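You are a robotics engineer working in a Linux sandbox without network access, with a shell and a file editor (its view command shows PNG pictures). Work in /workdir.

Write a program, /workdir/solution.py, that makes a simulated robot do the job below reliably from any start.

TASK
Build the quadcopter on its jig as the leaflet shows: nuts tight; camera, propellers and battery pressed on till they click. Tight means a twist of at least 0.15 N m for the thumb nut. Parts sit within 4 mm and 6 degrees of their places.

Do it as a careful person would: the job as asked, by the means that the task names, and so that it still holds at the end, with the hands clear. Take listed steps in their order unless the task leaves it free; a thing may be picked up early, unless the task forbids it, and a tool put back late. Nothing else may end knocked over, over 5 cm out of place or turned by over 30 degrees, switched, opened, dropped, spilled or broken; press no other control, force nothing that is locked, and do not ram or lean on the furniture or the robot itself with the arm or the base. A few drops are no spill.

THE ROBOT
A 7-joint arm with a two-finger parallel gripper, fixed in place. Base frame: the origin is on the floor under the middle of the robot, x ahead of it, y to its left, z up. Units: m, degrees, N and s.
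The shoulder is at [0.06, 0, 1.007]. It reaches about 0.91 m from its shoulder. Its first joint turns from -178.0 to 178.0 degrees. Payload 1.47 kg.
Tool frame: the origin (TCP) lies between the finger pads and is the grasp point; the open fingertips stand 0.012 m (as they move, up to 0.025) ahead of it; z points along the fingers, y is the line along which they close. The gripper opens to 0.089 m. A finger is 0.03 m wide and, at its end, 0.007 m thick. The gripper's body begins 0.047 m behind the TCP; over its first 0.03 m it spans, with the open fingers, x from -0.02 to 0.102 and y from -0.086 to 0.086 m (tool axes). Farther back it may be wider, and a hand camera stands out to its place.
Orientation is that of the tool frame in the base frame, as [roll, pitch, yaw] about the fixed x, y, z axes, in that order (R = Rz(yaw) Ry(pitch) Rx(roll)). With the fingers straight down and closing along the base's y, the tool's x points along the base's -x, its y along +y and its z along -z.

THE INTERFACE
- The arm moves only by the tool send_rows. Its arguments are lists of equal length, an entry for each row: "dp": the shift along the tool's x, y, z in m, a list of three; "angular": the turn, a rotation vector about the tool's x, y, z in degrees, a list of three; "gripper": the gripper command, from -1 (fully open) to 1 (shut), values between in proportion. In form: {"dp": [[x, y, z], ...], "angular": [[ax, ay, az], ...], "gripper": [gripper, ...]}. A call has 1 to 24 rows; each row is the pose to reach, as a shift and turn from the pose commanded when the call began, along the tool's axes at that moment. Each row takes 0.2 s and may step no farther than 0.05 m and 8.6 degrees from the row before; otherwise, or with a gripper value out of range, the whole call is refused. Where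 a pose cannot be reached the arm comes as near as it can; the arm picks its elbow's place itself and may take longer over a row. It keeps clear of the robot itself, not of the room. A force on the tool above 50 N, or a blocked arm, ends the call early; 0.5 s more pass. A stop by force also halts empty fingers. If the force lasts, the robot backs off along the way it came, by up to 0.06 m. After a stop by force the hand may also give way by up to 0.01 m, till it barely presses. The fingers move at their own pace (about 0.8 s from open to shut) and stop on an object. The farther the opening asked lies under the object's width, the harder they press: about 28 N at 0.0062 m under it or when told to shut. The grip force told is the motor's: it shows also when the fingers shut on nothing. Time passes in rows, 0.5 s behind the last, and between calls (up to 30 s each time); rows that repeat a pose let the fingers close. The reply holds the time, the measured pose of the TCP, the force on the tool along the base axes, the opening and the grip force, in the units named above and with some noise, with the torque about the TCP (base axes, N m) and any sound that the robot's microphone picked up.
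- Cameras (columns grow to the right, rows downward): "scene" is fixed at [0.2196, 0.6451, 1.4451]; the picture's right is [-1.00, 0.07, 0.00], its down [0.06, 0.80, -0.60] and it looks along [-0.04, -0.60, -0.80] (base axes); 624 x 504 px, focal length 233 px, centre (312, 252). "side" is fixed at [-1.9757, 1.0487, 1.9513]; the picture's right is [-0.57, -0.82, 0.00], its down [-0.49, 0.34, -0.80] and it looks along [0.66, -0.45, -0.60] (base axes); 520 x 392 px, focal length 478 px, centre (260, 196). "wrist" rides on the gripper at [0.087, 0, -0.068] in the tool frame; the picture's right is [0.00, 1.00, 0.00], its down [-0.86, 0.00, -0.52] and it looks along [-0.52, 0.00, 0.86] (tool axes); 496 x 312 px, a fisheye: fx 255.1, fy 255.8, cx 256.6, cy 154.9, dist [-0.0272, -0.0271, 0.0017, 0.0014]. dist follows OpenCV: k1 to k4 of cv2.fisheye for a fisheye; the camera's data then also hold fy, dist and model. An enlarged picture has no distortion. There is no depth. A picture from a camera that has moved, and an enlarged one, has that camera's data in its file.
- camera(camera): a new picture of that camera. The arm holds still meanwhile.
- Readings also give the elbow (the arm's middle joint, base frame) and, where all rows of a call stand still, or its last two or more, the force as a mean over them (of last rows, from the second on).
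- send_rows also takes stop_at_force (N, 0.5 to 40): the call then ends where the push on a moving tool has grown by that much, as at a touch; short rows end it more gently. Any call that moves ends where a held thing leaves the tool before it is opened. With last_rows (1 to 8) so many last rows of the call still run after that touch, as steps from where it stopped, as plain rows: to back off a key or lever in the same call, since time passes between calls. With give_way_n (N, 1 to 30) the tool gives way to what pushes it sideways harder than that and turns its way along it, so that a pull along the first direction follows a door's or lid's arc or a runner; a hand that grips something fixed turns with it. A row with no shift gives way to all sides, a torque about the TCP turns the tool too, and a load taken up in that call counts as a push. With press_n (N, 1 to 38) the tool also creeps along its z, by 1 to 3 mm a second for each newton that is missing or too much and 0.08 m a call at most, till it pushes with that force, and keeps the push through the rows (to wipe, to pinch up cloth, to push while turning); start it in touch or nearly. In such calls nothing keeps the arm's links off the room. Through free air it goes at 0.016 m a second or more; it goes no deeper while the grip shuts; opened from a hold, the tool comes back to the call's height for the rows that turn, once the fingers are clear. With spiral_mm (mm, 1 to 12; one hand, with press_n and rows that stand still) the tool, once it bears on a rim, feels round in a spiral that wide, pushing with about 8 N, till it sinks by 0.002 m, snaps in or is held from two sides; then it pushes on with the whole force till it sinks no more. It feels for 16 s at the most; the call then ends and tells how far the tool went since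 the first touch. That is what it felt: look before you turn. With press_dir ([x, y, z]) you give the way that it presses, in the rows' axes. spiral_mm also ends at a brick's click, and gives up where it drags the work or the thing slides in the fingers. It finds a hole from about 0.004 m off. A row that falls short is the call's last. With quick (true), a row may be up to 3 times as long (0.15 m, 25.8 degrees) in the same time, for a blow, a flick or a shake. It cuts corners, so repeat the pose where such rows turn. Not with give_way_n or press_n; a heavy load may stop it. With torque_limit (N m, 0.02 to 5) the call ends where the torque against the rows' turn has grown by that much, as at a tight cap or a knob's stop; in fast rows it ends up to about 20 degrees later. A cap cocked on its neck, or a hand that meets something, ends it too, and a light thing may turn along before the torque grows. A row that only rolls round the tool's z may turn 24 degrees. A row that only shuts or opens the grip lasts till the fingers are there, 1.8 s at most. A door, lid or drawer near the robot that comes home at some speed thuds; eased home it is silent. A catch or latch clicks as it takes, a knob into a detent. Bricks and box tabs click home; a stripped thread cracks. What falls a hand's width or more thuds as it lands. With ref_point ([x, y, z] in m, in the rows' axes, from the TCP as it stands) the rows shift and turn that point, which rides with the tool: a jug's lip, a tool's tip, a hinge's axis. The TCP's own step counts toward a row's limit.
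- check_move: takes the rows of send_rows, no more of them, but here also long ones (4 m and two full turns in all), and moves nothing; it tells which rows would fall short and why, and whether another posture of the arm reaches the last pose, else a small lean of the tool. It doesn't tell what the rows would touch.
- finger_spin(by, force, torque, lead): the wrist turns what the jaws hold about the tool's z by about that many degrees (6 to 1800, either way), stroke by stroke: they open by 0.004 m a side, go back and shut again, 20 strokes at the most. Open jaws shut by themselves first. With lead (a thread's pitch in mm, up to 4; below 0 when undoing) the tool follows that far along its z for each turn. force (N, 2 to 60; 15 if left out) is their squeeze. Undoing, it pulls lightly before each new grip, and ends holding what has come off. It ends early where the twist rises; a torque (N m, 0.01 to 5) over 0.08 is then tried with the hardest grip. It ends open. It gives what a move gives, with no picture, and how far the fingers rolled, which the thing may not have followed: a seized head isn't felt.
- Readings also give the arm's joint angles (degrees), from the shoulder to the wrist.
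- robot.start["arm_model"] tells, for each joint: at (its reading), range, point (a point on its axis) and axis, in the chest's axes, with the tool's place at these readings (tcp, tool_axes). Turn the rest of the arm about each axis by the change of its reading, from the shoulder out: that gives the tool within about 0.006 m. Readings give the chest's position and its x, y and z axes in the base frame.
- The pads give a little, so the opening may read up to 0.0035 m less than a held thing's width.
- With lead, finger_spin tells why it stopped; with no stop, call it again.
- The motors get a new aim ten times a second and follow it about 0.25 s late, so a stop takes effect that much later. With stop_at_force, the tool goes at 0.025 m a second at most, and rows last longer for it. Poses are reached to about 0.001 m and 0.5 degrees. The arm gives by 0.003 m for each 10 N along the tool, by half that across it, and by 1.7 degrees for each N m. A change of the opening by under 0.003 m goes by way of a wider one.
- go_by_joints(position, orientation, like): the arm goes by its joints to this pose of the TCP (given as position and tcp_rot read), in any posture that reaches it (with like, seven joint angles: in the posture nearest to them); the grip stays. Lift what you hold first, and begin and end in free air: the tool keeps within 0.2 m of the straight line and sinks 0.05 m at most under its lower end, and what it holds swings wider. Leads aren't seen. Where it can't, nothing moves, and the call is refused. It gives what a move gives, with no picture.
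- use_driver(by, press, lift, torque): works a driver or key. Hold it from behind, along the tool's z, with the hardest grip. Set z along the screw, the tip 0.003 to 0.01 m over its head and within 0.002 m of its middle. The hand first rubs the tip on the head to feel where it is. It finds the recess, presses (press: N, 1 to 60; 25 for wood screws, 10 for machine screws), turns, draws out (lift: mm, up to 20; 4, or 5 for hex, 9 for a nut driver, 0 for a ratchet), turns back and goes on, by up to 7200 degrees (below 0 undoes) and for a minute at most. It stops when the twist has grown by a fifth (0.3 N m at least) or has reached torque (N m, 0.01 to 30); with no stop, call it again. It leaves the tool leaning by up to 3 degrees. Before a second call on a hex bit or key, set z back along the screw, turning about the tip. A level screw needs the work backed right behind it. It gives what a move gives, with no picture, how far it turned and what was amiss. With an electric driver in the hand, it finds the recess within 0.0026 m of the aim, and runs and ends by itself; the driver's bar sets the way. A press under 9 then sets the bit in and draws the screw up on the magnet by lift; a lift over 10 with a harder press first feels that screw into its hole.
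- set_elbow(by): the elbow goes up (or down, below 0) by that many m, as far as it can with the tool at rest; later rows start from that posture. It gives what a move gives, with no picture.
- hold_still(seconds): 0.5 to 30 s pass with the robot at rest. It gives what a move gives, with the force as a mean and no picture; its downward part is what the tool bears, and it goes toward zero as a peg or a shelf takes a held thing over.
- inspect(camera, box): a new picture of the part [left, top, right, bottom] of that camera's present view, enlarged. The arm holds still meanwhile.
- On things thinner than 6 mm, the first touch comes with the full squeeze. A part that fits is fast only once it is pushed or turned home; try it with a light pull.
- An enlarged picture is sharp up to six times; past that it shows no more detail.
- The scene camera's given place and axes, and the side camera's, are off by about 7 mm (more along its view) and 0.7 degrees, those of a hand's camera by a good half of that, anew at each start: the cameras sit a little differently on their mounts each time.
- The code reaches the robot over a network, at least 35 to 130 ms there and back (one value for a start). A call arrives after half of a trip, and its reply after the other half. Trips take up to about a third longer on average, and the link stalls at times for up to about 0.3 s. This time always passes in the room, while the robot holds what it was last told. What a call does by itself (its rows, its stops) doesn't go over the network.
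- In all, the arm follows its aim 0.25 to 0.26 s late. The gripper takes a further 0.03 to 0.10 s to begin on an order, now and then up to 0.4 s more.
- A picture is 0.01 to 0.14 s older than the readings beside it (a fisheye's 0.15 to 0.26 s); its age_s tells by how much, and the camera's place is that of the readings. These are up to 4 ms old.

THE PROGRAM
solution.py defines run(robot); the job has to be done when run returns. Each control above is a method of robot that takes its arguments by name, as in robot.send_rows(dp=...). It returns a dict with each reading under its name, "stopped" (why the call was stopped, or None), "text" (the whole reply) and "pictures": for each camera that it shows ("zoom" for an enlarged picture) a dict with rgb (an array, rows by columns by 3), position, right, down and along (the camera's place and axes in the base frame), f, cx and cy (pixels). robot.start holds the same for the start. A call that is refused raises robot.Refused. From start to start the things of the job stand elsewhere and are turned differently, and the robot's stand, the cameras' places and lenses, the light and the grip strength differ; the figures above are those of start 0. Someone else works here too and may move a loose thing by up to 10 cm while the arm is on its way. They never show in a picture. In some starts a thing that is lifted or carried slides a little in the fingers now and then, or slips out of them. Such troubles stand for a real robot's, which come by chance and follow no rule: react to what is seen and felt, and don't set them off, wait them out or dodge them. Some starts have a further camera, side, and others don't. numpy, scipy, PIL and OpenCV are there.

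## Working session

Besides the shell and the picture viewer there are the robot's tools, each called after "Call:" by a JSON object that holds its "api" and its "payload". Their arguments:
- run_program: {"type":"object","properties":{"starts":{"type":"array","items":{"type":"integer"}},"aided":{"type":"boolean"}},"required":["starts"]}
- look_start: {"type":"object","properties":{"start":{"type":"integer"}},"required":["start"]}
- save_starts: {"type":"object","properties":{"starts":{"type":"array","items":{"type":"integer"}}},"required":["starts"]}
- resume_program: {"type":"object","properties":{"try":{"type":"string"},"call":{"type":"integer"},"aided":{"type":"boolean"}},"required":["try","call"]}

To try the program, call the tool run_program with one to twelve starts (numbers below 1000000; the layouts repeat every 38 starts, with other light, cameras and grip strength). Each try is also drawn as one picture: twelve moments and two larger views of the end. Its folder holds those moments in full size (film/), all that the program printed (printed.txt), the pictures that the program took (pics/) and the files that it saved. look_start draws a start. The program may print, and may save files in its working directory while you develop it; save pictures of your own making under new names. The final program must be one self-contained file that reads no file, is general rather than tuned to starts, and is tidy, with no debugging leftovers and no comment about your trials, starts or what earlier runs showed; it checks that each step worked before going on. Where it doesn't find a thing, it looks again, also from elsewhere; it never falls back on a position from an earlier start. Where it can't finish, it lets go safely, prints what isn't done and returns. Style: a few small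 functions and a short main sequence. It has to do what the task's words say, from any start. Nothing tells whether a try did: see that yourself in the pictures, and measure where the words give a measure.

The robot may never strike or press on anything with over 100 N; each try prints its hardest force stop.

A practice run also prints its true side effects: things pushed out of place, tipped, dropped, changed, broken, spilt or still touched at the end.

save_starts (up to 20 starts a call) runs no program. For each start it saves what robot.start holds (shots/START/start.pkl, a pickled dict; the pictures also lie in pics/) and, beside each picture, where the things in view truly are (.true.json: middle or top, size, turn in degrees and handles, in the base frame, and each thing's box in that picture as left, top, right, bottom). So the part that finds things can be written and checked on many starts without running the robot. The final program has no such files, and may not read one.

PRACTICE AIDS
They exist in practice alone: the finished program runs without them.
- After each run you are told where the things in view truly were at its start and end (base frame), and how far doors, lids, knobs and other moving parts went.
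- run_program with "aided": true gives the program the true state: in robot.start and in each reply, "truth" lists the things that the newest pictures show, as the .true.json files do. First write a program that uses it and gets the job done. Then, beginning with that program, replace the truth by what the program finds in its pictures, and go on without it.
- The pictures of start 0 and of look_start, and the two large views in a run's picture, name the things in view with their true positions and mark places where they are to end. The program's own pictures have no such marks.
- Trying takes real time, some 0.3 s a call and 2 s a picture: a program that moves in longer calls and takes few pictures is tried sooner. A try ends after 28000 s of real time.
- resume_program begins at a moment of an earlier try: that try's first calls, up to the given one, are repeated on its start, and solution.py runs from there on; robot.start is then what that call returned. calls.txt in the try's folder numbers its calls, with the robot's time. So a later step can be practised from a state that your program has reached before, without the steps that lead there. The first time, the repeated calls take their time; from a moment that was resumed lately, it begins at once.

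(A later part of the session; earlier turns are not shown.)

Call:
{"api": "run_program", "payload": {"starts": [0,1,4,5,6,7,8,9,10,11], "aided": true}}

```text
start 0: the program ran to its end; ended at 1575 s after 1167 calls; force stops 0; side effects: none; picture: runs/017_start0/film.png
truly, at the start (base frame, m): bottom plate middle [0.621, 0.249, 0.779], turned -45.0 degrees; red motor arm middle [0.331, 0.684, 0.758], turned -147.0 degrees; yellow motor arm middle [0.399, 0.577, 0.757], turned 122.0 degrees; yellow motor arm middle [0.073, 0.479, 0.764], turned 81.0 degrees; red motor arm middle [0.282, 0.272, 0.756], turned -110.0 degrees; spacer sleeve middle [0.447, 0.225, 0.76], turned 67.0 degrees; spacer sleeve middle [0.766, 0.074, 0.752], turned -107.0 degrees; clamp plate middle [0.682, 0.188, 0.766], turned -45.0 degrees; speed controller board middle [0.534, 0.165, 0.756], turned -45.0 degrees; flight controller board middle [0.581, 0.11, 0.756], turned -45.0 degrees; top plate middle [0.738, 0.132, 0.759], turned -45.0 degrees; red propeller middle [0.321, 0.235, 0.746], turned -10.0 degrees; yellow propeller middle [0.412, 0.635, 0.746], turned -125.0 degrees; yellow propeller middle [0.261, 0.579, 0.75], turned -46.0 degrees; red propeller middle [0.072, 0.448, 0.744], turned 142.0 degrees; thumb nut middle [0.403, 0.34, 0.754], turned 148.0 degrees
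truly, at the end (base frame, m): bottom plate middle [0.456, 0.321, 0.783], turned -45.0 degrees; red motor arm middle [0.525, 0.326, 0.776], turned -5.0 degrees; yellow motor arm middle [0.468, 0.267, 0.776], turned -84.0 degrees; yellow motor arm middle [0.461, 0.391, 0.776], turned 94.0 degrees; red motor arm middle [0.401, 0.333, 0.776], turned 174.0 degrees; spacer sleeve middle [0.432, 0.298, 0.786], turned 150.0 degrees; clamp plate middle [0.464, 0.329, 0.78], turned -45.0 degrees; speed controller board middle [0.468, 0.333, 0.775], turned -45.0 degrees; flight controller board middle [0.464, 0.329, 0.784], turned -45.0 degrees; top plate middle [0.464, 0.33, 0.8], turned -45.0 degrees; red propeller middle [0.321, 0.236, 0.744], turned -9.0 degrees; yellow propeller middle [0.414, 0.634, 0.744], turned -126.0 degrees; yellow propeller middle [0.261, 0.579, 0.75], turned -46.0 degrees; red propeller middle [0.072, 0.448, 0.744], turned 142.0 degrees; thumb nut middle [0.495, 0.36, 0.802], turned -135.0 degrees; thumb nut middle [0.432, 0.298, 0.808], turned -52.0 degrees
299 the flight controller slipped out of the fingers
KeyboardInterrupt
                                                            ^^^^^^^^^^^^^^^^^^^^^^^
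KeyboardInterrupt

start 1: the program ran to its end; ended at 540 s after 325 calls; force stops 0; side effects: none; picture: runs/017_start1/film.png
truly, at the start (base frame, m): bottom plate middle [0.613, 0.29, 0.779], turned -46.0 degrees; red motor arm middle [0.355, 0.476, 0.762], turned 114.0 degrees; yellow motor arm middle [0.374, 0.57, 0.761], turned -60.0 degrees; yellow motor arm middle [0.249, 0.384, 0.752], turned -9.0 degrees; red motor arm middle [0.326, 0.672, 0.759], turned 23.0 degrees; spacer sleeve middle [0.363, 0.257, 0.752], turned 117.0 degrees; spacer sleeve middle [0.285, 0.309, 0.752], turned -104.0 degrees; clamp plate middle [0.532, 0.421, 0.755], turned 40.0 degrees; speed controller board middle [0.525, 0.207, 0.756], turned -46.0 degrees; flight controller board middle [0.571, 0.151, 0.756], turned -46.0 degrees; top plate middle [0.729, 0.171, 0.759], turned -46.0 degrees; red propeller middle [0.121, 0.635, 0.746], turned 141.0 degrees; yellow propeller middle [0.464, 0.45, 0.753], turned 140.0 degrees; yellow propeller middle [0.399, 0.452, 0.752], turned -38.0 degrees; red propeller middle [0.002, 0.506, 0.744], turned 136.0 degrees; thumb nut middle [0.351, 0.362, 0.754], turned -102.0 degrees
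truly, at the end (base frame, m): bottom plate middle [0.42, 0.356, 0.782], turned -45.0 degrees; red motor arm middle [0.365, 0.368, 0.776], turned 174.0 degrees; yellow motor arm middle [0.424, 0.426, 0.776], turned 95.0 degrees; yellow motor arm middle [0.102, 0.407, 0.755], turned 112.0 degrees; red motor arm middle [0.49, 0.36, 0.776], turned -6.0 degrees; spacer sleeve middle [0.363, 0.257, 0.752], turned 117.0 degrees; spacer sleeve middle [0.285, 0.309, 0.752], turned -104.0 degrees; clamp plate middle [0.264, 0.55, 0.757], turned 150.0 degrees; speed controller board middle [0.525, 0.207, 0.756], turned -46.0 degrees; flight controller board middle [0.571, 0.151, 0.756], turned -46.0 degrees; top plate middle [0.729, 0.171, 0.759], turned -46.0 degrees; red propeller middle [0.121, 0.635, 0.746], turned 141.0 degrees; yellow propeller middle [0.611, 0.101, 0.75], turned -148.0 degrees; yellow propeller middle [0.417, 0.127, 0.744], turned 123.0 degrees; red propeller middle [0.002, 0.506, 0.744], turned 136.0 degrees; thumb nut middle [0.306, 0.458, 0.752], turned -153.0 degrees
252 the red motor arm has moved
314 the arm did not get to its goal: out of reach
315 the arm did not get to its goal: out of reach
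316 the arm did not get to its goal: out of reach
317 the arm did not get to its goal: out of reach
318 the arm did not get to its goal: out of reach
319 the arm did not get to its goal: out of reach
320 the arm did not get to its goal: out of reach
321 the arm did not get to its goal: out of reach
322 the arm did not get to its goal: out of reach
323 the arm did not get to its goal: out of reach
324 the arm did not get to its goal: out of reach
325 the arm did not get to its goal: out of reach
843, in print
    if D.n>D.limit: raise KeyboardInterrupt
                    ^^^^^^^^^^^^^^^^^^^^^^^
KeyboardInterrupt

start 4: the program ran to its end; ended at 1289 s after 817 calls; force stops 0; side effects: quad nut is still touched; picture: runs/017_start4/film.png
truly, at the start (base frame, m): bottom plate middle [0.603, -0.261, 0.769], turned 4.0 degrees; red motor arm middle [0.275, 0.172, 0.758], turned 96.0 degrees; yellow motor arm middle [0.46, -0.033, 0.763], turned -83.0 degrees; yellow motor arm middle [0.452, 0.196, 0.761], turned -47.0 degrees; red motor arm middle [0.565, 0.059, 0.76], turned -83.0 degrees; spacer sleeve middle [0.538, -0.328, 0.758], turned -173.0 degrees; spacer sleeve middle [0.272, -0.099, 0.752], turned 112.0 degrees; clamp plate middle [0.598, -0.414, 0.76], turned 101.0 degrees; speed controller board middle [0.402, -0.312, 0.756], turned -91.0 degrees; flight controller board middle [0.395, -0.384, 0.756], turned -91.0 degrees; top plate middle [0.521, -0.481, 0.759], turned -91.0 degrees; red propeller middle [0.315, -0.16, 0.744], turned -101.0 degrees; yellow propeller middle [0.692, 0.177, 0.744], turned 67.0 degrees; yellow propeller middle [0.42, -0.217, 0.752], turned -43.0 degrees; red propeller middle [0.524, 0.203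, 0.75], turned -85.0 degrees; thumb nut middle [0.419, -0.521, 0.752], turned -109.0 degrees
truly, at the end (base frame, m): bottom plate middle [0.449, -0.145, 0.783], turned -90.0 degrees; red motor arm middle [0.502, -0.191, 0.776], turned -49.0 degrees; yellow motor arm middle [0.419, -0.192, 0.776], turned -129.0 degrees; yellow motor arm middle [0.502, -0.099, 0.776], turned 50.0 degrees; red motor arm middle [0.418, -0.099, 0.776], turned 131.0 degrees; clamp plate middle [0.461, -0.145, 0.78], turned 90.0 degrees; speed controller board middle [0.454, -0.145, 0.777], turned 90.0 degrees; flight controller board middle [0.461, -0.145, 0.784], turned 90.0 degrees; top plate middle [0.461, -0.145, 0.8], turned -90.0 degrees; red propeller middle [0.315, -0.16, 0.744], turned -101.0 degrees; yellow propeller middle [0.692, 0.177, 0.744], turned 67.0 degrees; yellow propeller middle [0.443, -0.338, 0.75], turned -88.0 degrees; red propeller middle [0.524, 0.203, 0.75], turned -85.0 degrees; thumb nut middle [0.596, -0.112, 0.746], turned 48.0 degrees; thumb nut middle [0.504, -0.145, 0.802], turned -2.0 degrees; nose camera middle [0.388, -0.145, 0.772], turned -91.0 degrees
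673 the nut does not get tight
KeyboardInterrupt
                                                            ^^^^^^^^^^^^^^^^^^^^^^^
KeyboardInterrupt

start 5: the program ran to its end; ended at 939 s after 497 calls; force stops 0; side effects: none; picture: runs/017_start5/film.png
truly, at the start (base frame, m): bottom plate middle [0.636, 0.341, 0.769], turned 58.0 degrees; red motor arm middle [0.224, 0.336, 0.761], turned -111.0 degrees; yellow motor arm middle [0.461, 0.477, 0.755], turned 165.0 degrees; yellow motor arm middle [0.359, 0.535, 0.762], turned -110.0 degrees; red motor arm middle [0.582, 0.208, 0.763], turned 169.0 degrees; spacer sleeve middle [0.362, 0.217, 0.752], turned -140.0 degrees; spacer sleeve middle [0.427, 0.139, 0.752], turned 108.0 degrees; clamp plate middle [0.739, 0.101, 0.766], turned -17.0 degrees; speed controller board middle [0.605, 0.094, 0.756], turned -45.0 degrees; flight controller board middle [0.651, 0.039, 0.756], turned -45.0 degrees; top plate middle [0.809, 0.061, 0.759], turned -45.0 degrees; red propeller middle [0.48, 0.368, 0.749], turned 146.0 degrees; yellow propeller middle [0.218, 0.515, 0.746], turned 52.0 degrees; yellow propeller middle [0.546, 0.448, 0.744], turned 47.0 degrees; red propeller middle [0.321, 0.519, 0.753], turned -40.0 degrees; thumb nut middle [0.612, -0.091, 0.746], turned -103.0 degrees
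truly, at the end (base frame, m): bottom plate middle [0.51, 0.266, 0.787], turned -30.0 degrees; red motor arm middle [0.436, 0.246, 0.763], turned -150.0 degrees; yellow motor arm middle [0.54, 0.194, 0.777], turned -85.0 degrees; yellow motor arm middle [0.5, 0.208, 0.767], turned -76.0 degrees; red motor arm middle [0.612, 0.202, 0.764], turned -2.0 degrees; spacer sleeve middle [0.362, 0.217, 0.752], turned -140.0 degrees; spacer sleeve middle [0.427, 0.139, 0.752], turned 108.0 degrees; clamp plate middle [0.739, 0.101, 0.766], turned -17.0 degrees; speed controller board middle [0.605, 0.094, 0.756], turned -45.0 degrees; flight controller board middle [0.651, 0.039, 0.756], turned -45.0 degrees; top plate middle [0.809, 0.061, 0.759], turned -45.0 degrees; red propeller middle [0.694, -0.015, 0.75], turned 29.0 degrees; yellow propeller middle [0.218, 0.515, 0.746], turned 52.0 degrees; yellow propeller middle [0.411, 0.097, 0.744], turned -29.0 degrees; red propeller middle [0.321, 0.519, 0.753], turned -40.0 degrees; thumb nut middle [0.612, -0.091, 0.746], turned -103.0 degrees
225 the red motor arm was not caught
282 the yellow motor arm is not in its seat
320 the yellow motor arm does not go into its seat
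340 the yellow motor arm slipped out of the fingers
400 the yellow motor arm does not go into its seat
440 the yellow motor arm is not in its seat
450 the fingers met something at the yellow motor arm
460 the fingers met something at the yellow motor arm
466 the thumb nut has moved
472 the thumb nut has moved
476 the fingers cannot get at the thumb nut
487 the fingers met something at the yellow motor arm
497 the fingers met something at the yellow motor arm
843, in print
    if D.n>D.limit: raise KeyboardInterrupt
                    ^^^^^^^^^^^^^^^^^^^^^^^
KeyboardInterrupt

start 6: the program ran to its end; ended at 1798 s after 1241 calls; force stops 0; side effects: quad top is still touched; quad nut is still touched; picture: runs/017_start6/film.png
truly, at the start (base frame, m): bottom plate middle [0.673, 0.242, 0.776], turned 126.0 degrees; red motor arm middle [0.432, 0.527, 0.76], turned 117.0 degrees; yellow motor arm middle [0.388, 0.657, 0.755], turned -178.0 degrees; yellow motor arm middle [0.134, 0.556, 0.762], turned -58.0 degrees; red motor arm middle [0.322, 0.265, 0.755], turned 96.0 degrees; spacer sleeve middle [0.543, 0.24, 0.746], turned -135.0 degrees; spacer sleeve middle [0.456, 0.245, 0.76], turned 152.0 degrees; clamp plate middle [0.592, 0.402, 0.751], turned -112.0 degrees; speed controller board middle [0.534, 0.165, 0.756], turned -45.0 degrees; flight controller board middle [0.581, 0.11, 0.756], turned -45.0 degrees; top plate middle [0.738, 0.132, 0.759], turned -45.0 degrees; red propeller middle [0.257, 0.728, 0.744], turned -142.0 degrees; yellow propeller middle [0.186, 0.381, 0.75], turned 56.0 degrees; yellow propeller middle [0.41, 0.382, 0.752], turned 84.0 degrees; red propeller middle [0.086, 0.436, 0.744], turned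 -70.0 degrees; thumb nut middle [0.496, 0.028, 0.746], turned 49.0 degrees
truly, at the end (base frame, m): bottom plate middle [0.455, 0.321, 0.783], turned -45.0 degrees; red motor arm middle [0.525, 0.325, 0.777], turned -6.0 degrees; yellow motor arm middle [0.46, 0.391, 0.777], turned 95.0 degrees; yellow motor arm middle [0.467, 0.266, 0.777], turned -84.0 degrees; red motor arm middle [0.401, 0.333, 0.777], turned 174.0 degrees; spacer sleeve middle [0.432, 0.298, 0.786], turned 130.0 degrees; clamp plate middle [0.464, 0.329, 0.78], turned 135.0 degrees; speed controller board middle [0.459, 0.325, 0.776], turned 135.0 degrees; flight controller board middle [0.464, 0.33, 0.784], turned 135.0 degrees; top plate middle [0.463, 0.329, 0.8], turned -46.0 degrees; red propeller middle [0.257, 0.728, 0.744], turned -142.0 degrees; yellow propeller middle [0.186, 0.381, 0.75], turned 56.0 degrees; yellow propeller middle [0.357, 0.184, 0.744], turned -118.0 degrees; red propeller middle [0.086, 0.436, 0.744], turned -70.0 degrees; thumb nut middle [0.432, 0.298, 0.808], turned 85.0 degrees; thumb nut middle [0.494, 0.36, 0.803], turned 178.0 degrees
94 the red motor arm slipped out of the fingers
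300 the clamp plate was not caught
447 the fingers met something at the sleeve
496 the sleeve slid in the fingers
1178 the nut does not get tight
KeyboardInterrupt
                                                            ^^^^^^^^^^^^^^^^^^^^^^^
KeyboardInterrupt

start 7: the program ran to its end; ended at 696 s after 364 calls; force stops 0; side effects: quad arm is still touched; picture: runs/017_start7/film.png
truly, at the start (base frame, m): bottom plate middle [0.621, 0.249, 0.779], turned -45.0 degrees; red motor arm middle [0.396, 0.533, 0.761], turned -84.0 degrees; yellow motor arm middle [0.183, 0.339, 0.755], turned 132.0 degrees; yellow motor arm middle [0.153, 0.603, 0.759], turned -70.0 degrees; red motor arm middle [0.582, 0.364, 0.755], turned 134.0 degrees; spacer sleeve middle [0.282, 0.282, 0.752], turned 20.0 degrees; spacer sleeve middle [0.472, 0.015, 0.752], turned -110.0 degrees; clamp plate middle [0.682, 0.188, 0.766], turned -45.0 degrees; speed controller board middle [0.534, 0.165, 0.756], turned -45.0 degrees; flight controller board middle [0.581, 0.11, 0.756], turned -45.0 degrees; top plate middle [0.738, 0.132, 0.759], turned -45.0 degrees; red propeller middle [0.127, 0.455, 0.75], turned 34.0 degrees; yellow propeller middle [0.359, 0.719, 0.744], turned -69.0 degrees; yellow propeller middle [0.355, 0.278, 0.747], turned -119.0 degrees; red propeller middle [0.286, 0.569, 0.75], turned 16.0 degrees; thumb nut middle [0.816, 0.343, 0.746], turned -49.0 degrees
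truly, at the end (base frame, m): bottom plate middle [0.252, 0.295, 0.768], turned 70.0 degrees; red motor arm middle [0.346, 0.401, 0.75], turned -124.0 degrees; yellow motor arm middle [0.382, 0.406, 0.755], turned 51.0 degrees; yellow motor arm middle [0.272, 0.503, 0.793], turned -16.0 degrees; red motor arm middle [0.425, 0.394, 0.763], turned 11.0 degrees; spacer sleeve middle [0.472, 0.015, 0.752], turned -110.0 degrees; clamp plate middle [0.467, 0.325, 0.769], turned 134.0 degrees; speed controller board middle [0.534, 0.165, 0.756], turned -45.0 degrees; flight controller board middle [0.581, 0.11, 0.756], turned -45.0 degrees; top plate middle [0.738, 0.132, 0.759], turned -45.0 degrees; red propeller middle [0.126, 0.455, 0.75], turned 35.0 degrees; yellow propeller middle [0.359, 0.719, 0.744], turned -69.0 degrees; yellow propeller middle [0.3, 0.24, 0.744], turned 7.0 degrees; red propeller middle [0.285, 0.569, 0.75], turned 16.0 degrees; thumb nut middle [0.816, 0.343, 0.746], turned -49.0 degrees; thumb nut middle [0.479, 0.057, 0.75], turned 42.0 degrees
67 the battery has moved
95 the arm did not get to its goal: there is no free way
276 the clamp plate does not go into its seat
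327 the clamp plate is not in its seat
356 the arm did not get to its goal: out of reach
357 the arm did not get to its goal: out of reach
358 the arm did not get to its goal: out of reach
359 the arm did not get to its goal: out of reach
360 the arm did not get to its goal: out of reach
361 the arm did not get to its goal: out of reach
362 the arm did not get to its goal: out of reach
363 the arm did not get to its goal: out of reach
364 the arm did not get to its goal: out of reach
843, in print
    if D.n>D.limit: raise KeyboardInterrupt
                    ^^^^^^^^^^^^^^^^^^^^^^^
KeyboardInterrupt

start 8: the program ran to its end; ended at 1418 s after 801 calls; force stops 0; side effects: quad nut is still touched; picture: runs/017_start8/film.png
truly, at the start (base frame, m): bottom plate middle [0.433, 0.471, 0.769], turned 33.0 degrees; red motor arm middle [0.036, 0.645, 0.755], turned -122.0 degrees; yellow motor arm middle [0.25, 0.288, 0.755], turned -46.0 degrees; yellow motor arm middle [0.228, 0.612, 0.761], turned 5.0 degrees; red motor arm middle [0.095, 0.544, 0.768], turned 71.0 degrees; spacer sleeve middle [0.612, 0.051, 0.752], turned -129.0 degrees; spacer sleeve middle [0.353, 0.083, 0.752], turned 26.0 degrees; clamp plate middle [0.597, 0.303, 0.76], turned 128.0 degrees; speed controller board middle [0.428, 0.2, 0.756], turned -45.0 degrees; flight controller board middle [0.474, 0.145, 0.756], turned -45.0 degrees; top plate middle [0.632, 0.167, 0.759], turned -45.0 degrees; red propeller middle [0.306, 0.414, 0.752], turned 126.0 degrees; yellow propeller middle [0.163, 0.662, 0.75], turned 66.0 degrees; yellow propeller middle [-0.021, 0.487, 0.745], turned 108.0 degrees; red propeller middle [0.344, 0.55, 0.746], turned -118.0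 degrees; thumb nut middle [0.304, 0.184, 0.746], turned 147.0 degrees
truly, at the end (base frame, m): bottom plate middle [0.349, 0.356, 0.783], turned -45.0 degrees; red motor arm middle [0.419, 0.361, 0.776], turned -4.0 degrees; yellow motor arm middle [0.354, 0.426, 0.776], turned 95.0 degrees; yellow motor arm middle [0.361, 0.302, 0.776], turned -84.0 degrees; red motor arm middle [0.295, 0.368, 0.776], turned 174.0 degrees; clamp plate middle [0.357, 0.364, 0.78], turned 135.0 degrees; speed controller board middle [0.353, 0.359, 0.776], turned 135.0 degrees; flight controller board middle [0.358, 0.364, 0.784], turned 135.0 degrees; top plate middle [0.357, 0.365, 0.8], turned -45.0 degrees; red propeller middle [0.184, 0.508, 0.75], turned 118.0 degrees; yellow propeller middle [0.163, 0.662, 0.75], turned 66.0 degrees; yellow propeller middle [-0.021, 0.487, 0.745], turned 108.0 degrees; red propeller middle [0.199, 0.559, 0.75], turned 149.0 degrees; thumb nut middle [0.482, 0.21, 0.752], turned -27.0 degrees; thumb nut middle [0.388, 0.395, 0.802], turned -92.0 degrees; nose camera middle [0.306, 0.312, 0.772], turned -45.0 degrees
136 the yellow motor arm was not caught
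192 the red motor arm is not in its seat
660 the nut does not get tight
KeyboardInterrupt
                                                            ^^^^^^^^^^^^^^^^^^^^^^^
KeyboardInterrupt

start 9: the program ran to its end; ended at 1482 s after 893 calls; force stops 0; side effects: quad nut is still touched; picture: runs/017_start9/film.png
truly, at the start (base frame, m): bottom plate middle [0.65, 0.223, 0.779], turned -41.0 degrees; red motor arm middle [0.315, 0.692, 0.76], turned -42.0 degrees; yellow motor arm middle [0.367, 0.502, 0.761], turned 179.0 degrees; yellow motor arm middle [0.29, 0.322, 0.759], turned -91.0 degrees; red motor arm middle [0.097, 0.463, 0.766], turned -79.0 degrees; spacer sleeve middle [0.225, 0.29, 0.752], turned -41.0 degrees; spacer sleeve middle [0.366, 0.153, 0.752], turned 5.0 degrees; clamp plate middle [0.686, -0.045, 0.754], turned 149.0 degrees; speed controller board middle [0.545, 0.141, 0.756], turned -50.0 degrees; flight controller board middle [0.587, 0.081, 0.756], turned -50.0 degrees; top plate middle [0.746, 0.09, 0.759], turned -50.0 degrees; red propeller middle [0.417, 0.225, 0.752], turned 34.0 degrees; yellow propeller middle [0.223, 0.563, 0.751], turned 136.0 degrees; yellow propeller middle [0.285, 0.726, 0.745], turned 119.0 degrees; red propeller middle [0.235, 0.646, 0.75], turned 95.0 degrees; thumb nut middle [0.597, 0.314, 0.751], turned 51.0 degrees
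truly, at the end (base frame, m): bottom plate middle [0.455, 0.321, 0.783], turned -45.0 degrees; red motor arm middle [0.401, 0.333, 0.776], turned 173.0 degrees; yellow motor arm middle [0.467, 0.267, 0.776], turned -84.0 degrees; yellow motor arm middle [0.46, 0.391, 0.776], turned 95.0 degrees; red motor arm middle [0.525, 0.327, 0.776], turned -4.0 degrees; spacer sleeve middle [0.494, 0.36, 0.781], turned -2.0 degrees; clamp plate middle [0.463, 0.329, 0.78], turned -45.0 degrees; speed controller board middle [0.459, 0.325, 0.777], turned 135.0 degrees; flight controller board middle [0.464, 0.33, 0.784], turned 135.0 degrees; top plate middle [0.463, 0.33, 0.8], turned 135.0 degrees; red propeller middle [0.376, 0.202, 0.744], turned -32.0 degrees; yellow propeller middle [0.224, 0.563, 0.751], turned 137.0 degrees; yellow propeller middle [0.285, 0.726, 0.744], turned 119.0 degrees; red propeller middle [0.235, 0.647, 0.75], turned 95.0 degrees; thumb nut middle [0.537, 0.21, 0.746], turned -120.0 degrees; thumb nut middle [0.494, 0.36, 0.802], turned -142.0 degrees
86 the thumb nut has moved
772 the nut does not get tight
KeyboardInterrupt
                                                            ^^^^^^^^^^^^^^^^^^^^^^^
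KeyboardInterrupt

start 10: the program ran to its end; ended at 1815 s after 1221 calls; force stops 0; side effects: none; picture: runs/017_start10/film.png
truly, at the start (base frame, m): bottom plate middle [0.646, 0.203, 0.779], turned 22.0 degrees; red motor arm middle [0.182, 0.414, 0.768], turned -68.0 degrees; yellow motor arm middle [0.423, 0.518, 0.762], turned 58.0 degrees; yellow motor arm middle [0.13, 0.57, 0.76], turned 114.0 degrees; red motor arm middle [0.404, 0.224, 0.755], turned 139.0 degrees; spacer sleeve middle [0.461, 0.284, 0.76], turned 15.0 degrees; spacer sleeve middle [0.355, 0.187, 0.752], turned -179.0 degrees; clamp plate middle [0.52, 0.432, 0.756], turned -147.0 degrees; speed controller board middle [0.534, 0.165, 0.756], turned -45.0 degrees; flight controller board middle [0.581, 0.11, 0.756], turned -45.0 degrees; top plate middle [0.738, 0.132, 0.759], turned -45.0 degrees; red propeller middle [0.255, 0.278, 0.744], turned -15.0 degrees; yellow propeller middle [0.305, 0.338, 0.75], turned -51.0 degrees; yellow propeller middle [0.329, 0.595, 0.75], turned 140.0 degrees; red propeller middle [0.431, 0.692, 0.744], turned -13.0 degrees; thumb nut middle [0.813, 0.233, 0.746], turned 20.0 degrees
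truly, at the end (base frame, m): bottom plate middle [0.455, 0.32, 0.783], turned -45.0 degrees; red motor arm middle [0.401, 0.332, 0.776], turned 174.0 degrees; yellow motor arm middle [0.467, 0.266, 0.776], turned -85.0 degrees; yellow motor arm middle [0.461, 0.39, 0.776], turned 94.0 degrees; red motor arm middle [0.525, 0.326, 0.776], turned -4.0 degrees; clamp plate middle [0.463, 0.329, 0.778], turned 135.0 degrees; speed controller board middle [0.459, 0.324, 0.775], turned 135.0 degrees; flight controller board middle [0.464, 0.329, 0.782], turned 135.0 degrees; top plate middle [0.463, 0.329, 0.798], turned 135.0 degrees; red propeller middle [0.563, 0.324, 0.788], turned 172.0 degrees; yellow propeller middle [0.459, 0.429, 0.788], turned -82.0 degrees; yellow propeller middle [0.47, 0.228, 0.788], turned -83.0 degrees; red propeller middle [0.363, 0.336, 0.788], turned -8.0 degrees; thumb nut middle [0.494, 0.359, 0.803], turned 89.0 degrees; thumb nut middle [0.432, 0.297, 0.805], turned -150.0 degrees; nose camera middle [0.412, 0.277, 0.772], turned -46.0 degrees
1066 the fingers cannot get at the red propeller
1166 the battery is not in its seat
1189 the battery does not click

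start 11: the program ran to its end; ended at 1814 s after 1275 calls; force stops 0; side effects: none; picture: runs/017_start11/film.png
truly, at the start (base frame, m): bottom plate middle [0.606, 0.238, 0.779], turned -46.0 degrees; red motor arm middle [0.228, 0.595, 0.761], turned 157.0 degrees; yellow motor arm middle [0.537, 0.423, 0.76], turned 90.0 degrees; yellow motor arm middle [0.513, 0.657, 0.755], turned 122.0 degrees; red motor arm middle [0.192, 0.414, 0.761], turned -85.0 degrees; spacer sleeve middle [0.331, 0.217, 0.752], turned -2.0 degrees; spacer sleeve middle [0.379, 0.326, 0.76], turned -102.0 degrees; clamp plate middle [0.666, 0.176, 0.766], turned -46.0 degrees; speed controller board middle [0.518, 0.155, 0.756], turned -46.0 degrees; flight controller board middle [0.564, 0.099, 0.756], turned -46.0 degrees; top plate middle [0.722, 0.119, 0.759], turned -46.0 degrees; red propeller middle [0.136, 0.444, 0.75], turned 31.0 degrees; yellow propeller middle [0.471, 0.447, 0.752], turned -9.0 degrees; yellow propeller middle [0.581, 0.353, 0.747], turned 5.0 degrees; red propeller middle [0.497, 0.731, 0.744], turned -131.0 degrees; thumb nut middle [0.715, 0.002, 0.746], turned 146.0 degrees
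truly, at the end (base frame, m): bottom plate middle [0.455, 0.321, 0.783], turned -45.0 degrees; red motor arm middle [0.525, 0.327, 0.776], turned -4.0 degrees; yellow motor arm middle [0.46, 0.391, 0.776], turned 95.0 degrees; yellow motor arm middle [0.467, 0.267, 0.776], turned -84.0 degrees; red motor arm middle [0.401, 0.332, 0.776], turned 176.0 degrees; spacer sleeve middle [0.494, 0.36, 0.781], turned -115.0 degrees; clamp plate middle [0.463, 0.329, 0.779], turned -45.0 degrees; speed controller board middle [0.459, 0.324, 0.776], turned 135.0 degrees; flight controller board middle [0.463, 0.329, 0.783], turned 135.0 degrees; top plate middle [0.463, 0.33, 0.8], turned 135.0 degrees; red propeller middle [0.136, 0.444, 0.75], turned 31.0 degrees; yellow propeller middle [0.289, 0.473, 0.75], turned -57.0 degrees; yellow propeller middle [0.299, 0.258, 0.744], turned -177.0 degrees; red propeller middle [0.497, 0.731, 0.744], turned -131.0 degrees; thumb nut middle [0.527, 0.185, 0.752], turned -86.0 degrees; thumb nut middle [0.494, 0.36, 0.802], turned -87.0 degrees
367 the fingers met something at the flight controller
377 the fingers met something at the flight controller
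387 the fingers met something at the flight controller
397 the fingers met something at the flight controller
407 the fingers met something at the flight controller
417 the fingers met something at the flight controller
427 the fingers met something at the flight controller
437 the fingers met something at the flight controller
447 the fingers met something at the flight controller
457 the fingers met something at the flight controller
1263 the nut does not get tight
KeyboardInterrupt
                                                            ^^^^^^^^^^^^^^^^^^^^^^^
KeyboardInterrupt
```

```bash
cd /workdir; for s in 0 4 10 11; do echo "--- $s"; awk '/STEP 12 /,/STEP 14 /' runs/017_start$s/out.txt | grep -v '   \. ' | awk '/twist/{printf "%s ", $4; next} {print}' | cut -c1-190 | head -42; done
```

```text
--- 0
 455  778.6 ==== STEP 12 thumb nut real 1136 cpu 64 mem 487
 459  784.4 find thumb nut fit1.04 at[  20. -152.    3.] t1 TRUE d[-0.8  0.2  0.7] t0 [117, 118]
 459  784.4 pick thumb nut w24 m1.18 drop0.0 pitch0 roll0 tip[0.  0.  6.3] to [-45.   0.  48.]
 461  788.0 confirm True 119 [ 0.18 -0.03  0.17] [ 0.2 -0.9 -1.9]
 464  792.9    left 0.8
 468  799.2 held 120 0.65  | 0.55 d[-0.5 -0.  -0.4] r[-0.1  0.8 -0.1] | 0.66 d[-1.1 -0.   0.2] r[-0.2  1.3  0.2] TRUE d[ 0.  -0.1  0.5] t1
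 473  805.1    left 6.0
 473  805.1 inserted [0.23 0.51 4.49] [ 0.1 -0.   0.1]
 475  809.5 height 3.5 sank 1.00 [-1.47 -0.43] 125.5
 481  820.0 height 0.3 sank 1.30 [-0.27 -0.63] 129.1
 487  831.0 height 0.1 sank 0.60 [-0.37 -0.13] 129.8
 493  841.6 height -0.4 sank 0.30 [-0.37  0.47] 130.3
 499  852.2 height -0.3 sank 1.00 [0.43 0.77] 130.5
 505  862.8 height 0.5 sank 1.10 [-0.27 -0.13] 130.0
 511  873.4 height -0.1 sank 1.20 [-0.67  0.07] 129.7
 517  885.5 height 0.2 sank 1.00 [-0.37 -0.23] 130.2
 523  896.4 height -0.4 sank 0.60 [0.23 0.27] -11.6
0.1 0.12 0.11 0.06 0.11 0.14 0.12 0.13 0.1 0.15 0.12 0.14 0.13 0.21 0.16 0.2 0.22 0.21 0.17 0.23 0.22 0.21 0.25 again 0.24 0.22  559  931.2 height -0.0 sank 1.40 [0.03 0.27] -74.4
0.15 0.19 0.2 0.17 0.2 0.12 0.05 0.03 0.06 0.15 0.18 0.17 0.22 0.17 0.2 0.27 again 0.2 0.25 again 0.28 again 0.3 again 0.28 again 0.35 again 0.32 again 0.28 again  604  974.5 check True 0.62
 604  974.5 free fit [ 0.52  0.12 -0.13] [ 1.2 -2.   3. ]
 604  974.5 BUILT thumb nut [-0.  0.  0.] [ 0.  0. 10.] TRUE d[ 0.2 -0.2 -0.4] t0
 604  974.5 ==== STEP 13 thumb nut real 1745 cpu 67 mem 487
 610  984.9 find thumb nut fit1.04 at[208. 392.  -2.] t3  [123, 124]
 610  984.9 pick thumb nut w24 m0.50 drop0.0 pitch12 roll0 tip[4.3 1.1 5.3] to [116. 244.  -2.]
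 613  996.0 confirm True 125 [ 0.08 -0.03  0.02] [-0.4 -0.6 -0.1]
 616 1000.9    left -0.6
 620 1005.6 held 126 0.33  | 0.81 d[-0.2 -0.1 -0.2] r[-0.3 -0.1 -0.1] | 0.84 d[-0.9 -0.   0.5] r[-1.4 -0.6 -1. ] 
 621 1008.6    left 2.7
 624 1011.9 parked thumb nut fit1.04 at[116. 244.   5.] t0 
 628 1019.0 find thumb nut fit1.03 at[116. 244.   4.] t3  [127, 128]
 628 1019.0 pick thumb nut w24 m1.16 drop0.0 pitch0 roll0 tip[0.  0.  6.3] to [43.  0. 48.]
 630 1023.3 confirm True 129 [ 0.13 -0.03  0.05] [-0.1 -0.6 -2.3]
 633 1028.2    left 0.6
 638 1037.1 held 130 0.33  | 0.56 d[-0.2 -0.2 -0.2] r[-0.1  1.1 -0. ] | 0.62 d[-0.4 -0.   0.1] r[-1.9  2.2 -1.6] 
 643 1042.7    left 6.4
 643 1042.7 inserted [-0.3  -0.39  4.94] [-0.1 -0.  -0.1]
 645 1044.7 height 4.5 sank 0.70 [-0.05 -1.01] -127.9
-0.01 0.02 0.03 0.02 -0.03 0.04 0.01 0.0 0.01 0.01 0.04 0.05 0.03 0.02 0.04 0.05 0.0 0.02 -0.01 0.03 0.06 -0.01 0.0 0.0 0.02  680 1079.0 height -0.0 sank 0.80 [-0.45  0.39] -10.3
0.04 0.03 0.02 0.02 0.03 0.04 0.01 0.02 0.01 0.03 0.03 0.02 0.0 0.01 0.01 0.03 0.02 0.0 0.04 0.04 0.04 0.03 0.03 0.04 0.04  715 1110.5 height 1.5 sank 0.30 [ 0.35 -0.51] -127.9
0.03 0.04 0.02 0.04 0.09 0.11 0.01 0.06 0.05 0.02 0.06 0.03 0.08 0.01 0.04 0.09 0.04 0.08 0.06 -0.02 0.06 -0.03 0.02 0.04 0.07  750 1141.8 height 0.4 sank 0.40 [ 0.15 -0.41] -121.1
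0.08 0.07 0.08 0.02 0.05 0.13 0.09 0.04 0.1 0.07 0.01 0.12 0.06 0.05 0.07 0.01 0.07 0.09 0.03 -0.06 0.12 0.09 0.02 0.05 0.12  785 1172.7 height 0.2 sank 0.70 [ 0.45 -0.61] -126.7
0.04 0.08 0.07 0.07 0.06 0.05 0.08 0.06 -0.02 0.07 0.1 0.09 0.02 0.08 0.05 0.09 0.01 0.09 0.12 -0.04 0.12 0.09 0.06 0.08 0.11  820 1205.8 height -0.2 sank 0.40 [0.35 0.49] -27.5
--- 4
 425  687.9 ==== STEP 12 thumb nut real 953 cpu 63 mem 524
 429  695.3 find thumb nut fit0.99 at[ 41. 376.   4.] t1 TRUE d[0.4 0.2 0.1] t0 [110, 111]
 429  695.3 pick thumb nut w24 m0.87 drop0.0 pitch6 roll0 tip[0.  0.2 6.3] to [ 56. 352.  -1.]
 431  700.8 confirm True 112 [-0.05 -0.15  0.16] [-0.7  0.1  0.4]
 434  705.6    left -0.5
 439  718.1 held 113 0.32  | 0.75 d[0.2 0.1 0.2] r[ 0.  -0.3 -0. ] | 0.73 d[-0.3  0.1  0.7] r[ 0.5 -0.7 -0.1] TRUE d[-0.2  0.1  0.4] t3
 440  721.2    left 1.3
 443  724.5 parked thumb nut fit0.99 at[ 56. 352.   6.] t0 TRUE d[-0.4 -0.1 -1.9] t0
 447  730.2 find thumb nut fit1.01 at[ 57. 352.   4.] t2 TRUE d[ 0.3 -0.2 -0.4] t0 [114, 115]
 447  730.2 pick thumb nut w24 m1.17 drop0.0 pitch0 roll0 tip[0.  0.  6.3] to [-44.   0.  48.]
 449  732.8 confirm True 116 [-0.02 -0.06  0.1 ] [-0.4  0.1  0.2]
 452  737.6    left -0.2
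 460  754.1 held 117 0.10  | 0.64 d[-0.1  0.  -0.1] r[-0.1  1.5 -0. ] | 0.66 d[-0.9  0.   0.7] r[-0.6  1.7  0. ] TRUE d[ 0.2 -0.2  0.7] t2
 465  759.6    left 6.3
 465  759.6 inserted [ 0.08 -0.36  4.81] [ 0.4 -0.2  0. ]
 467  763.7 height 3.5 sank 1.20 [-0.15  0.85] 140.8
 473  774.1 height -0.2 sank 1.10 [-0.25  0.15] 125.1
 479  784.2 height -0.2 sank 1.10 [0.05 0.45] 124.8
 485  794.5 height -0.3 sank 0.90 [ 0.15 -0.05] 125.2
 491  805.1 height -0.4 sank 1.00 [-0.25 -0.25] 125.3
 497  816.7 height -0.4 sank 1.50 [0.45 0.45] 125.4
 503  827.5 height -0.5 sank 1.50 [0.35 0.65] 126.3
 509  837.6 height -0.3 sank 1.30 [-0.25  0.45] 125.7
 515  851.2 height -0.6 sank 1.80 [0.05 0.35] 126.8
 521  859.6 height -0.5 sank 1.00 [-0.45  0.25] -103.2
0.1 0.07 0.1 0.15 0.1 0.12 0.08 0.12 0.09 0.13 0.1 0.13 0.1 0.13 0.11 0.14 0.14 0.14 0.14 0.15 0.13 0.11 0.16 0.13 0.15  556  893.9 height -0.6 sank 1.60 [0.55 0.45] 124.3
 562  906.2 height -1.1 sank 2.10 [-0.05  0.25] 127.4
 568  915.9 height -0.9 sank 2.00 [ 0.15 -0.05] -35.4
0.16 0.14 0.17 0.15 0.15 0.16 0.13 0.16 0.19 0.11 0.2 0.19 0.16 0.21 0.19 0.21 0.19 0.22 0.16 0.12 0.06 0.05 0.11 0.2 0.24  603  950.9 height -0.4 sank 1.20 [0.05 0.25] 126.3
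 673 1082.0 !! the nut does not get tight
 677 1087.5 held 118 3.29  | 0.08 d[ 0.  -0.1  0. ] r[-0.  0. -0.] | 0.18 d[-2.8  1.  -1.5] r[-0.9 -8.2 -4. ] TRUE d[-1.5  1.3  3.2] t1
 679 1090.5 held 119 1.55  | 0.21 d[-0.2 -0.  -0.2] r[ 0.1 -0.1  0. ] | 0.62 d[-0.1 -0.8 -1.3] r[0.4 7.3 0.1] TRUE d[0.5 1.3 1.8] t7
 680 1093.8    left 1.2
 683 1097.1 parked thumb nut fit1.01 at[-136.  -32.   -2.] t0 TRUE d[-0.   1.2 -0.5] t0
 687 1105.2 find thumb nut fit1.02 at[102. 315.   4.] t1  [120, 121]
 687 1105.2 pick thumb nut w24 m1.17 drop0.0 pitch0 roll0 tip[0.  0.  6.3] to [-44.   0.  48.]
 689 1109.0 confirm True 122 [ 0.05 -0.04 -0.11] [-0.3 -0.5 -0.1]
 692 1113.8    left -0.4
 697 1122.6 held 123 0.11  | 0.56 d[0.1 0.  0.1] r[0.1 0.4 0. ] | 0.65 d[-1.3  0.1  1.3] r[ 0.2  0.1 -0.2] 
 702 1128.4    left 6.6
 702 1128.4 inserted [ 0.   -0.02  5.05] [0.  0.1 0.3]
 704 1132.5 height 4.2 sank 0.80 [-0.55  0.15] 137.6
--- 10
 473  806.7 ==== STEP 12 thumb nut real 1101 cpu 72 mem 490
 477  813.0 find thumb nut fit1.02 at[-179.  315.   -1.] t1 TRUE d[ 0.2  0.1 -0.5] t0 [123, 124]
 477  813.0 pick thumb nut w24 m0.06 drop0.0 pitch-20 roll0 tip[ 0.6 -0.6  6.4] to [ 32. 220.  -3.]
 479  818.0 confirm True 125 [-0.13 -0.36 -0.36] [-1.2  0.3 -0.9]
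 482  823.0    left -0.8
 488  833.0 held 126 0.12  | 0.65 d[-0.1  0.  -0.1] r[-0.1  0.1 -0.1] | 0.64 d[-0.3  0.1  0.1] r[-0.6 -0.1 -0.5] TRUE d[-0.4  0.6 -0. ] t1
 489  835.9    left 3.6
 492  839.3 parked thumb nut fit1.02 at[ 32. 220.   4.] t0 TRUE d[-0.3  0.1  0.1] t0
 496  843.3 find thumb nut fit1.04 at[ 32. 220.   4.] t1 TRUE d[-0.3 -0.2  0.4] t0 [127, 128]
 496  843.3 pick thumb nut w24 m1.17 drop0.0 pitch0 roll0 tip[0.  0.  6.3] to [-44.  -0.  48.]
 499  850.8 confirm True 129 [ 0.08 -0.26  0.15] [-1.2 -0.2 -2. ]
 502  855.8    left 0.0
 506  863.3 held 130 0.45  | 0.57 d[-0.3 -0.1 -0.3] r[-0.1  0.6 -0. ] | 0.58 d[-1.1 -0.2  0.4] r[ 1.   0.3 -0. ] TRUE d[-0.3  0.1  0.9] t1
 511  869.4    left 6.4
 511  869.4 inserted [ 0.06 -0.43  4.86] [-0.  0. -0.]
 513  873.7 height 3.8 sank 1.00 [-0.7  -0.92] 125.0
 519  884.5 height -0.8 sank 1.00 [0.3  0.18] 128.2
 525  895.7 height 0.1 sank 1.30 [ 0.1  -0.02] 128.0
 531  907.0 height -0.0 sank 0.90 [-0.2  -0.32] 128.3
 537  917.9 height 0.2 sank 0.80 [-0.2  -0.32] 128.5
 543  929.3 height -0.1 sank 0.40 [-0.5   0.18] 128.7
 549  940.0 height -0.5 sank 1.00 [-0.2  -0.12] 128.5
 555  951.5 height 0.2 sank 0.60 [ 0.2  -0.42] 128.1
 561  961.8 height 0.1 sank 0.40 [-0.3  -0.22] -23.8
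0.09 0.07 0.11 0.1 0.12 0.12 0.09 0.09 0.15 0.07 0.09 0.09 0.1 0.1 0.06 0.1 0.17 0.14 0.17 0.18 0.19 0.17 0.18 0.18 0.16  596  997.5 height 0.3 sank 0.60 [0.5  0.38] 128.5
 602 1010.0 height -0.7 sank 0.50 [-0.1  -0.92] 128.5
 608 1021.6 height 0.5 sank 0.70 [0.1  0.58] 128.7
 614 1034.1 height -0.1 sank 1.30 [ 0.1  -1.02] 128.4
 620 1046.2 height 0.2 sank 0.60 [0.2  1.28] 97.1
0.14 0.21 0.17 0.18 0.22 0.14 0.25 again 0.22 0.21 0.23 0.23 0.21 0.21 0.29 again 0.22 0.27 again  652 1079.0 check True 0.63 0.64 [-0.14 -0.57  0.19] [0. 0. 0.] 132 TRUE d[-0.  -0.1 -0.4] t
 652 1079.0 free fit [-0.18 -0.1   0.2 ] [1.9 0.4 2.2]
 652 1079.0 BUILT thumb nut [0. 0. 0.] [ -0.  -0. -10.] TRUE d[-0.4 -0.5 -0.4] t0
 652 1079.0 ==== STEP 13 thumb nut real 1819 cpu 76 mem 490
 656 1085.1 find thumb nut fit1.03 at[200. 228.  -1.] t3  [133, 134]
 656 1085.1 pick thumb nut w24 m1.15 drop0.0 pitch0 roll0 tip[0.  0.  6.3] to [44. -0. 48.]
 658 1087.9 confirm True 135 [ 0.19 -0.02 -0.12] [-0.1 -0.6  0.2]
 661 1092.8    left 0.3
 667 1106.8 held 136 0.21  | 0.66 d[ 0.1 -0.   0.2] r[0.2 0.1 0.1] | 0.64 d[-0.3 -0.1  0.6] r[ 0.7 -0.3  0.2] 
 672 1112.4    left 6.4
 672 1112.4 inserted [ 0.29 -0.13  4.86] [ 0.2  0.  -0.2]
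 674 1118.7 height 4.2 sank 0.70 [-0.31 -0.76] 121.9
 680 1130.1 height 0.3 sank 0.70 [0.09 0.74] 123.6
--- 11
 590  944.3 ==== STEP 12 thumb nut real 1235 cpu 84 mem 511
 594  951.7 find thumb nut fit0.98 at[175. 149.   3.] t1  [156, 157]
 594  951.7 pick thumb nut w24 m1.17 drop0.0 pitch0 roll0 tip[0.  0.  6.3] to [-44.   0.  48.]
 596  956.3 confirm True 158 [-0.04  0.16  0.2 ] [ 0.3  0.1 -0.7]
 599  961.2    left -0.7
 604  970.6 held 159 0.43  | 0.64 d[-0.3 -0.  -0.3] r[-0.1  1.  -0. ] | 0.61 d[-0.7  0.   0.1] r[-0.7  1.  -0.2] 
 609  976.4    left 6.0
 609  976.4 inserted [-0.21 -0.06  4.56] [ 0.2  0.1 -0.3]
 611  980.7 height 3.8 sank 0.70 [-1.31  0.05] 128.8
 617  991.5 height -0.3 sank 1.00 [0.39 0.55] 129.2
 623 1002.8 height -0.9 sank 1.00 [-0.11 -0.95] 129.2
 629 1013.9 height 0.8 sank 1.10 [-0.11 -0.55] 129.3
 635 1025.1 height -0.6 sank 0.90 [-0.01 -0.05] 128.8
 641 1036.8 height -0.1 sank 0.80 [-0.21 -0.45] 128.9
 647 1047.5 height -0.7 sank 0.80 [-0.41  0.15] 129.2
 653 1058.1 height 0.6 sank 1.40 [0.29 0.55] 128.5
 659 1069.3 height -0.4 sank 1.20 [-0.81 -0.85] -12.4
0.11 0.01 0.11 0.06 0.14 0.11 0.09 0.07 0.08 0.13 0.12 0.12 0.1 0.16 0.13 0.12 0.16 0.12 0.09 0.15 0.18 0.11 0.11 0.15 0.12  694 1107.3 height -0.1 sank 1.40 [-0.31 -0.05] 128.7
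 700 1120.7 height 0.1 sank 1.10 [ 0.09 -0.65] 129.7
 706 1134.2 height -0.5 sank 1.10 [-0.11  0.65] 128.3
 712 1142.8 height 0.6 sank 0.00 [ 0.69 -0.35] -117.7
0.13 0.16 0.16 0.1 0.09 0.06 0.03 0.08 0.15 0.12 0.17 0.15 0.19 0.16 0.16 0.18 0.18 0.26 again 0.23 0.23 0.25 again 0.25 again 0.23 0.21 0.28 again  751 1179.2 height -0.7 sank 1.60 [-1.31  
0.17 0.25 again 0.25 again 0.21 0.16 0.13 0.08 0.01 0.14 0.18 0.21 0.23 0.22 0.26 again 0.24 0.22 0.21 0.26 again 0.27 again 0.33 again  788 1213.9 check True 0.65 0.66 [ 0.05 -0.12 -0.82] [
 788 1213.9 free fit [-0.06 -0.14 -0.94] [-0.2  0.5  0.3]
 788 1213.9 BUILT thumb nut [ 0. -0.  0.] [ -0.   0. -10.] 
 788 1213.9 ==== STEP 13 thumb nut real 2039 cpu 87 mem 511
 792 1221.4 find thumb nut fit1.02 at[ 53. 409.  -1.] t3 TRUE d[-0.4 -0.6 -0.8] t0 [162, 163]
 792 1221.4 pick thumb nut w24 m0.46 drop0.0 pitch20 roll-0 tip[ 0.6 -0.6  6.4] to [128. 352.   0.]
 794 1227.2 confirm True 164 [ 0.02 -0.11 -0.07] [-0.3 -0.   1.4]
 797 1232.1    left -0.1
 801 1237.9 held 165 0.06  | 0.73 d[ 0.  -0.1  0. ] r[ 0.1  0.8 -0. ] | 0.77 d[-0.1 -0.1  0.2] r[1.5 1.2 0.5] TRUE d[-0.3 -0.2  0.1] t2
 802 1241.1    left 1.6
 805 1244.5 parked thumb nut fit1.02 at[128. 352.   7.] t0 TRUE d[ 0.9  0.3 -2.4] t0
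 809 1250.9 find thumb nut fit0.99 at[127. 353.   3.] t2 TRUE d[-0.2  0.   0.6] t0 [166, 167]
 809 1250.9 pick thumb nut w24 m1.17 drop0.0 pitch0 roll0 tip[0.  0.  6.3] to [44.  0. 48.]
 811 1254.9 confirm True 168 [ 0.06 -0.04  0.08] [-0.3 -0.1  0.6]
 814 1259.8    left 0.0
 818 1265.8 held 169 0.29  | 0.62 d[-0.2 -0.  -0.2] r[-0.   1.6 -0. ] | 0.68 d[-1.3 -0.1  0.8] r[ 0.2  1.3 -0.3] TRUE d[-0.7 -0.   0.9] t1
 823 1271.7    left 7.0
 823 1271.7 inserted [0.36 0.12 5.49] [-0.1  0.1  0.1]
 825 1275.9 height 5.5 sank -0.10 [-1.13 -0.28] 142.7
 831 1286.6 height -0.2 sank 1.80 [-0.23  0.12] 14.1
```

```bash
cd /workdir; grep -n "out of reach" runs/017_start1/out.txt | head -1; grep -B22 -m1 -A4 "out of reach" runs/017_start1/out.txt | cut -c1-330; tail -3 runs/017_start1/calls.txt | cut -c1-300;  grep -B8 -m1 -A3 "out of reach" runs/017_start7/out.txt | cut -c1-330
```

```text
18:  29   49.2   . set_elbow 0 {'by': 0.3} z1077.4 F [0.0, 0.0, -0.2] M [-0.01, -0.03, -0.03] o88.9 g0  out of reach, approached as far as the arm can: row 1
   2    1.7   . send_rows 3 {} z1130.6 F [-0.2, -0.2, 0.8] M [0.0, 0.0, 0.01] o88.9 g0  
   3    4.9   . go_by_joi 0  z1130.7 F [-0.1, 0.2, -0.1] M [0.02, 0.01, 0.0] o88.9 g0  
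   4    6.1   . send_rows 3 {} z1130.8 F [-0.5, -0.6, 0.2] M [0.01, 0.0, 0.0] o88.9 g0  
   6    9.1   . send_rows 8 {} z958.1 F [-0.2, -0.3, 0.5] M [-0.03, 0.0, -0.01] o88.9 g0  
   8   13.3   . send_rows 17 {} z858.7 F [0.1, -1.2, -0.2] M [0.01, -0.01, -0.03] o88.9 g0  
  10   16.0   . send_rows 10 {} z850.1 F [0.1, -0.2, 0.0] M [-0.03, 0.03, 0.03] o88.9 g0  
  12   19.2   . send_rows 12 {} z887.8 F [-0.2, 0.0, -0.3] M [0.01, -0.01, 0.05] o88.9 g0  
  14   24.4   . send_rows 22 {} z839.3 F [-0.2, 0.1, -0.6] M [-0.05, 0.01, 0.03] o88.9 g0  
  15   25.1   . send_rows 1 {} z839.3 F [0.5, 0.6, -0.2] M [0.01, 0.04, 0.03] o88.9 g0  
  17   28.0   . send_rows 11 {} z861.3 F [0.1, -0.2, -0.2] M [-0.01, 0.0, 0.0] o88.9 g0  
  19   30.9   . send_rows 11 {} z839.3 F [-0.5, -0.3, 0.2] M [-0.02, 0.03, 0.04] o88.9 g0  
  21   36.0   . send_rows 22 {} z887.9 F [0.2, -0.3, 0.2] M [0.01, -0.01, -0.01] o88.9 g0  
  22   36.8   . send_rows 1 {} z887.8 F [0.3, -0.4, 0.3] M [-0.01, 0.01, -0.03] o88.9 g0  
  24   40.1   . send_rows 12 {} z849.1 F [0.5, 0.0, -0.4] M [0.02, -0.01, 0.0] o88.9 g0  
  26   42.9   . send_rows 10 {} z858.8 F [0.7, 0.0, 0.5] M [-0.01, -0.02, -0.02] o88.9 g0  
  27   42.9 calibrated [-1.23  0.07  3.49] [ 0.2  0.5 -0.1] [427.69 364.24 748.21] [   0.   -0. -135.]
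  28   48.0   . send_rows 17 {} z1077.8 F [-0.6, -0.2, 0.0] M [0.02, 0.01, 0.01] o88.9 g0  
  29   49.2   . set_elbow 0 {'by': 0.3} z1077.4 F [0.0, 0.0, -0.2] M [-0.01, -0.03, -0.03] o88.9 g0  out of reach, approached as far as the arm can: row 1
  30   50.3   . send_rows 3 {} z1077.6 F [0.1, -0.7, -0.5] M [0.0, -0.01, -0.01] o88.9 g0  
  32   54.7   . send_rows 18 {} z1076.9 F [0.3, -0.1, -0.4] M [0.02, 0.0, -0.02] o88.9 g0  
  34   59.5   . send_rows 17 {} z979.0 F [0.4, -0.3, 0.1] M [0.0, 0.0, -0.03] o88.9 g0  
  36   61.8   . send_rows 8 {} z976.6 F [-0.5, -0.3, 0.2] M [0.02, -0.02, -0.02] o88.9 g0  
323 537.5 s send_rows
324 538.5 s send_rows
325 539.5 s send_rows
  17   28.5   . send_rows 10 {} z855.2 F [0.3, 0.1, 0.2] M [-0.02, 0.0, -0.03] o88.9 g0  
  19   31.4   . send_rows 11 {} z833.5 F [1.1, -0.3, 0.7] M [0.04, 0.01, -0.01] o88.9 g0  
  21   36.6   . send_rows 22 {} z882.6 F [0.0, 0.5, 0.8] M [0.0, 0.06, 0.05] o88.9 g0  
  22   37.4   . send_rows 1 {} z882.1 F [0.0, 0.4, -0.1] M [0.02, -0.08, -0.02] o88.9 g0  
  24   40.1   . send_rows 10 {} z846.4 F [-0.1, 0.3, -0.2] M [0.0, 0.02, 0.0] o88.9 g0  
  26   43.1   . send_rows 11 {} z854.6 F [-0.8, 0.3, -0.7] M [-0.01, -0.04, -0.01] o88.9 g0  
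  27   43.1 calibrated [-1.98 -0.82 -1.44] [-0.3  0.2 -0.3] [463.19 328.65 748.29] [   0.   -0. -135.]
  28   47.8   . send_rows 15 {} z1077.5 F [-0.3, -0.2, 0.7] M [0.05, -0.01, -0.01] o88.9 g0  
  29   49.2   . set_elbow 0 {'by': 0.3} z1077.2 F [-0.6, 0.4, 0.2] M [0.01, -0.02, -0.02] o88.9 g0  out of reach, approached as far as the arm can: row 1
  30   50.4   . send_rows 3 {} z1077.7 F [-0.5, 0.1, 0.3] M [-0.03, 0.03, -0.04] o88.9 g0  
  32   54.7   . send_rows 18 {} z1076.0 F [-0.8, -0.9, -0.1] M [0.02, 0.01, 0.02] o88.9 g0  
  34   60.0   . send_rows 18 {} z979.7 F [-0.6, -0.1, 0.2] M [0.01, -0.01, 0.02] o88.9 g0  
```

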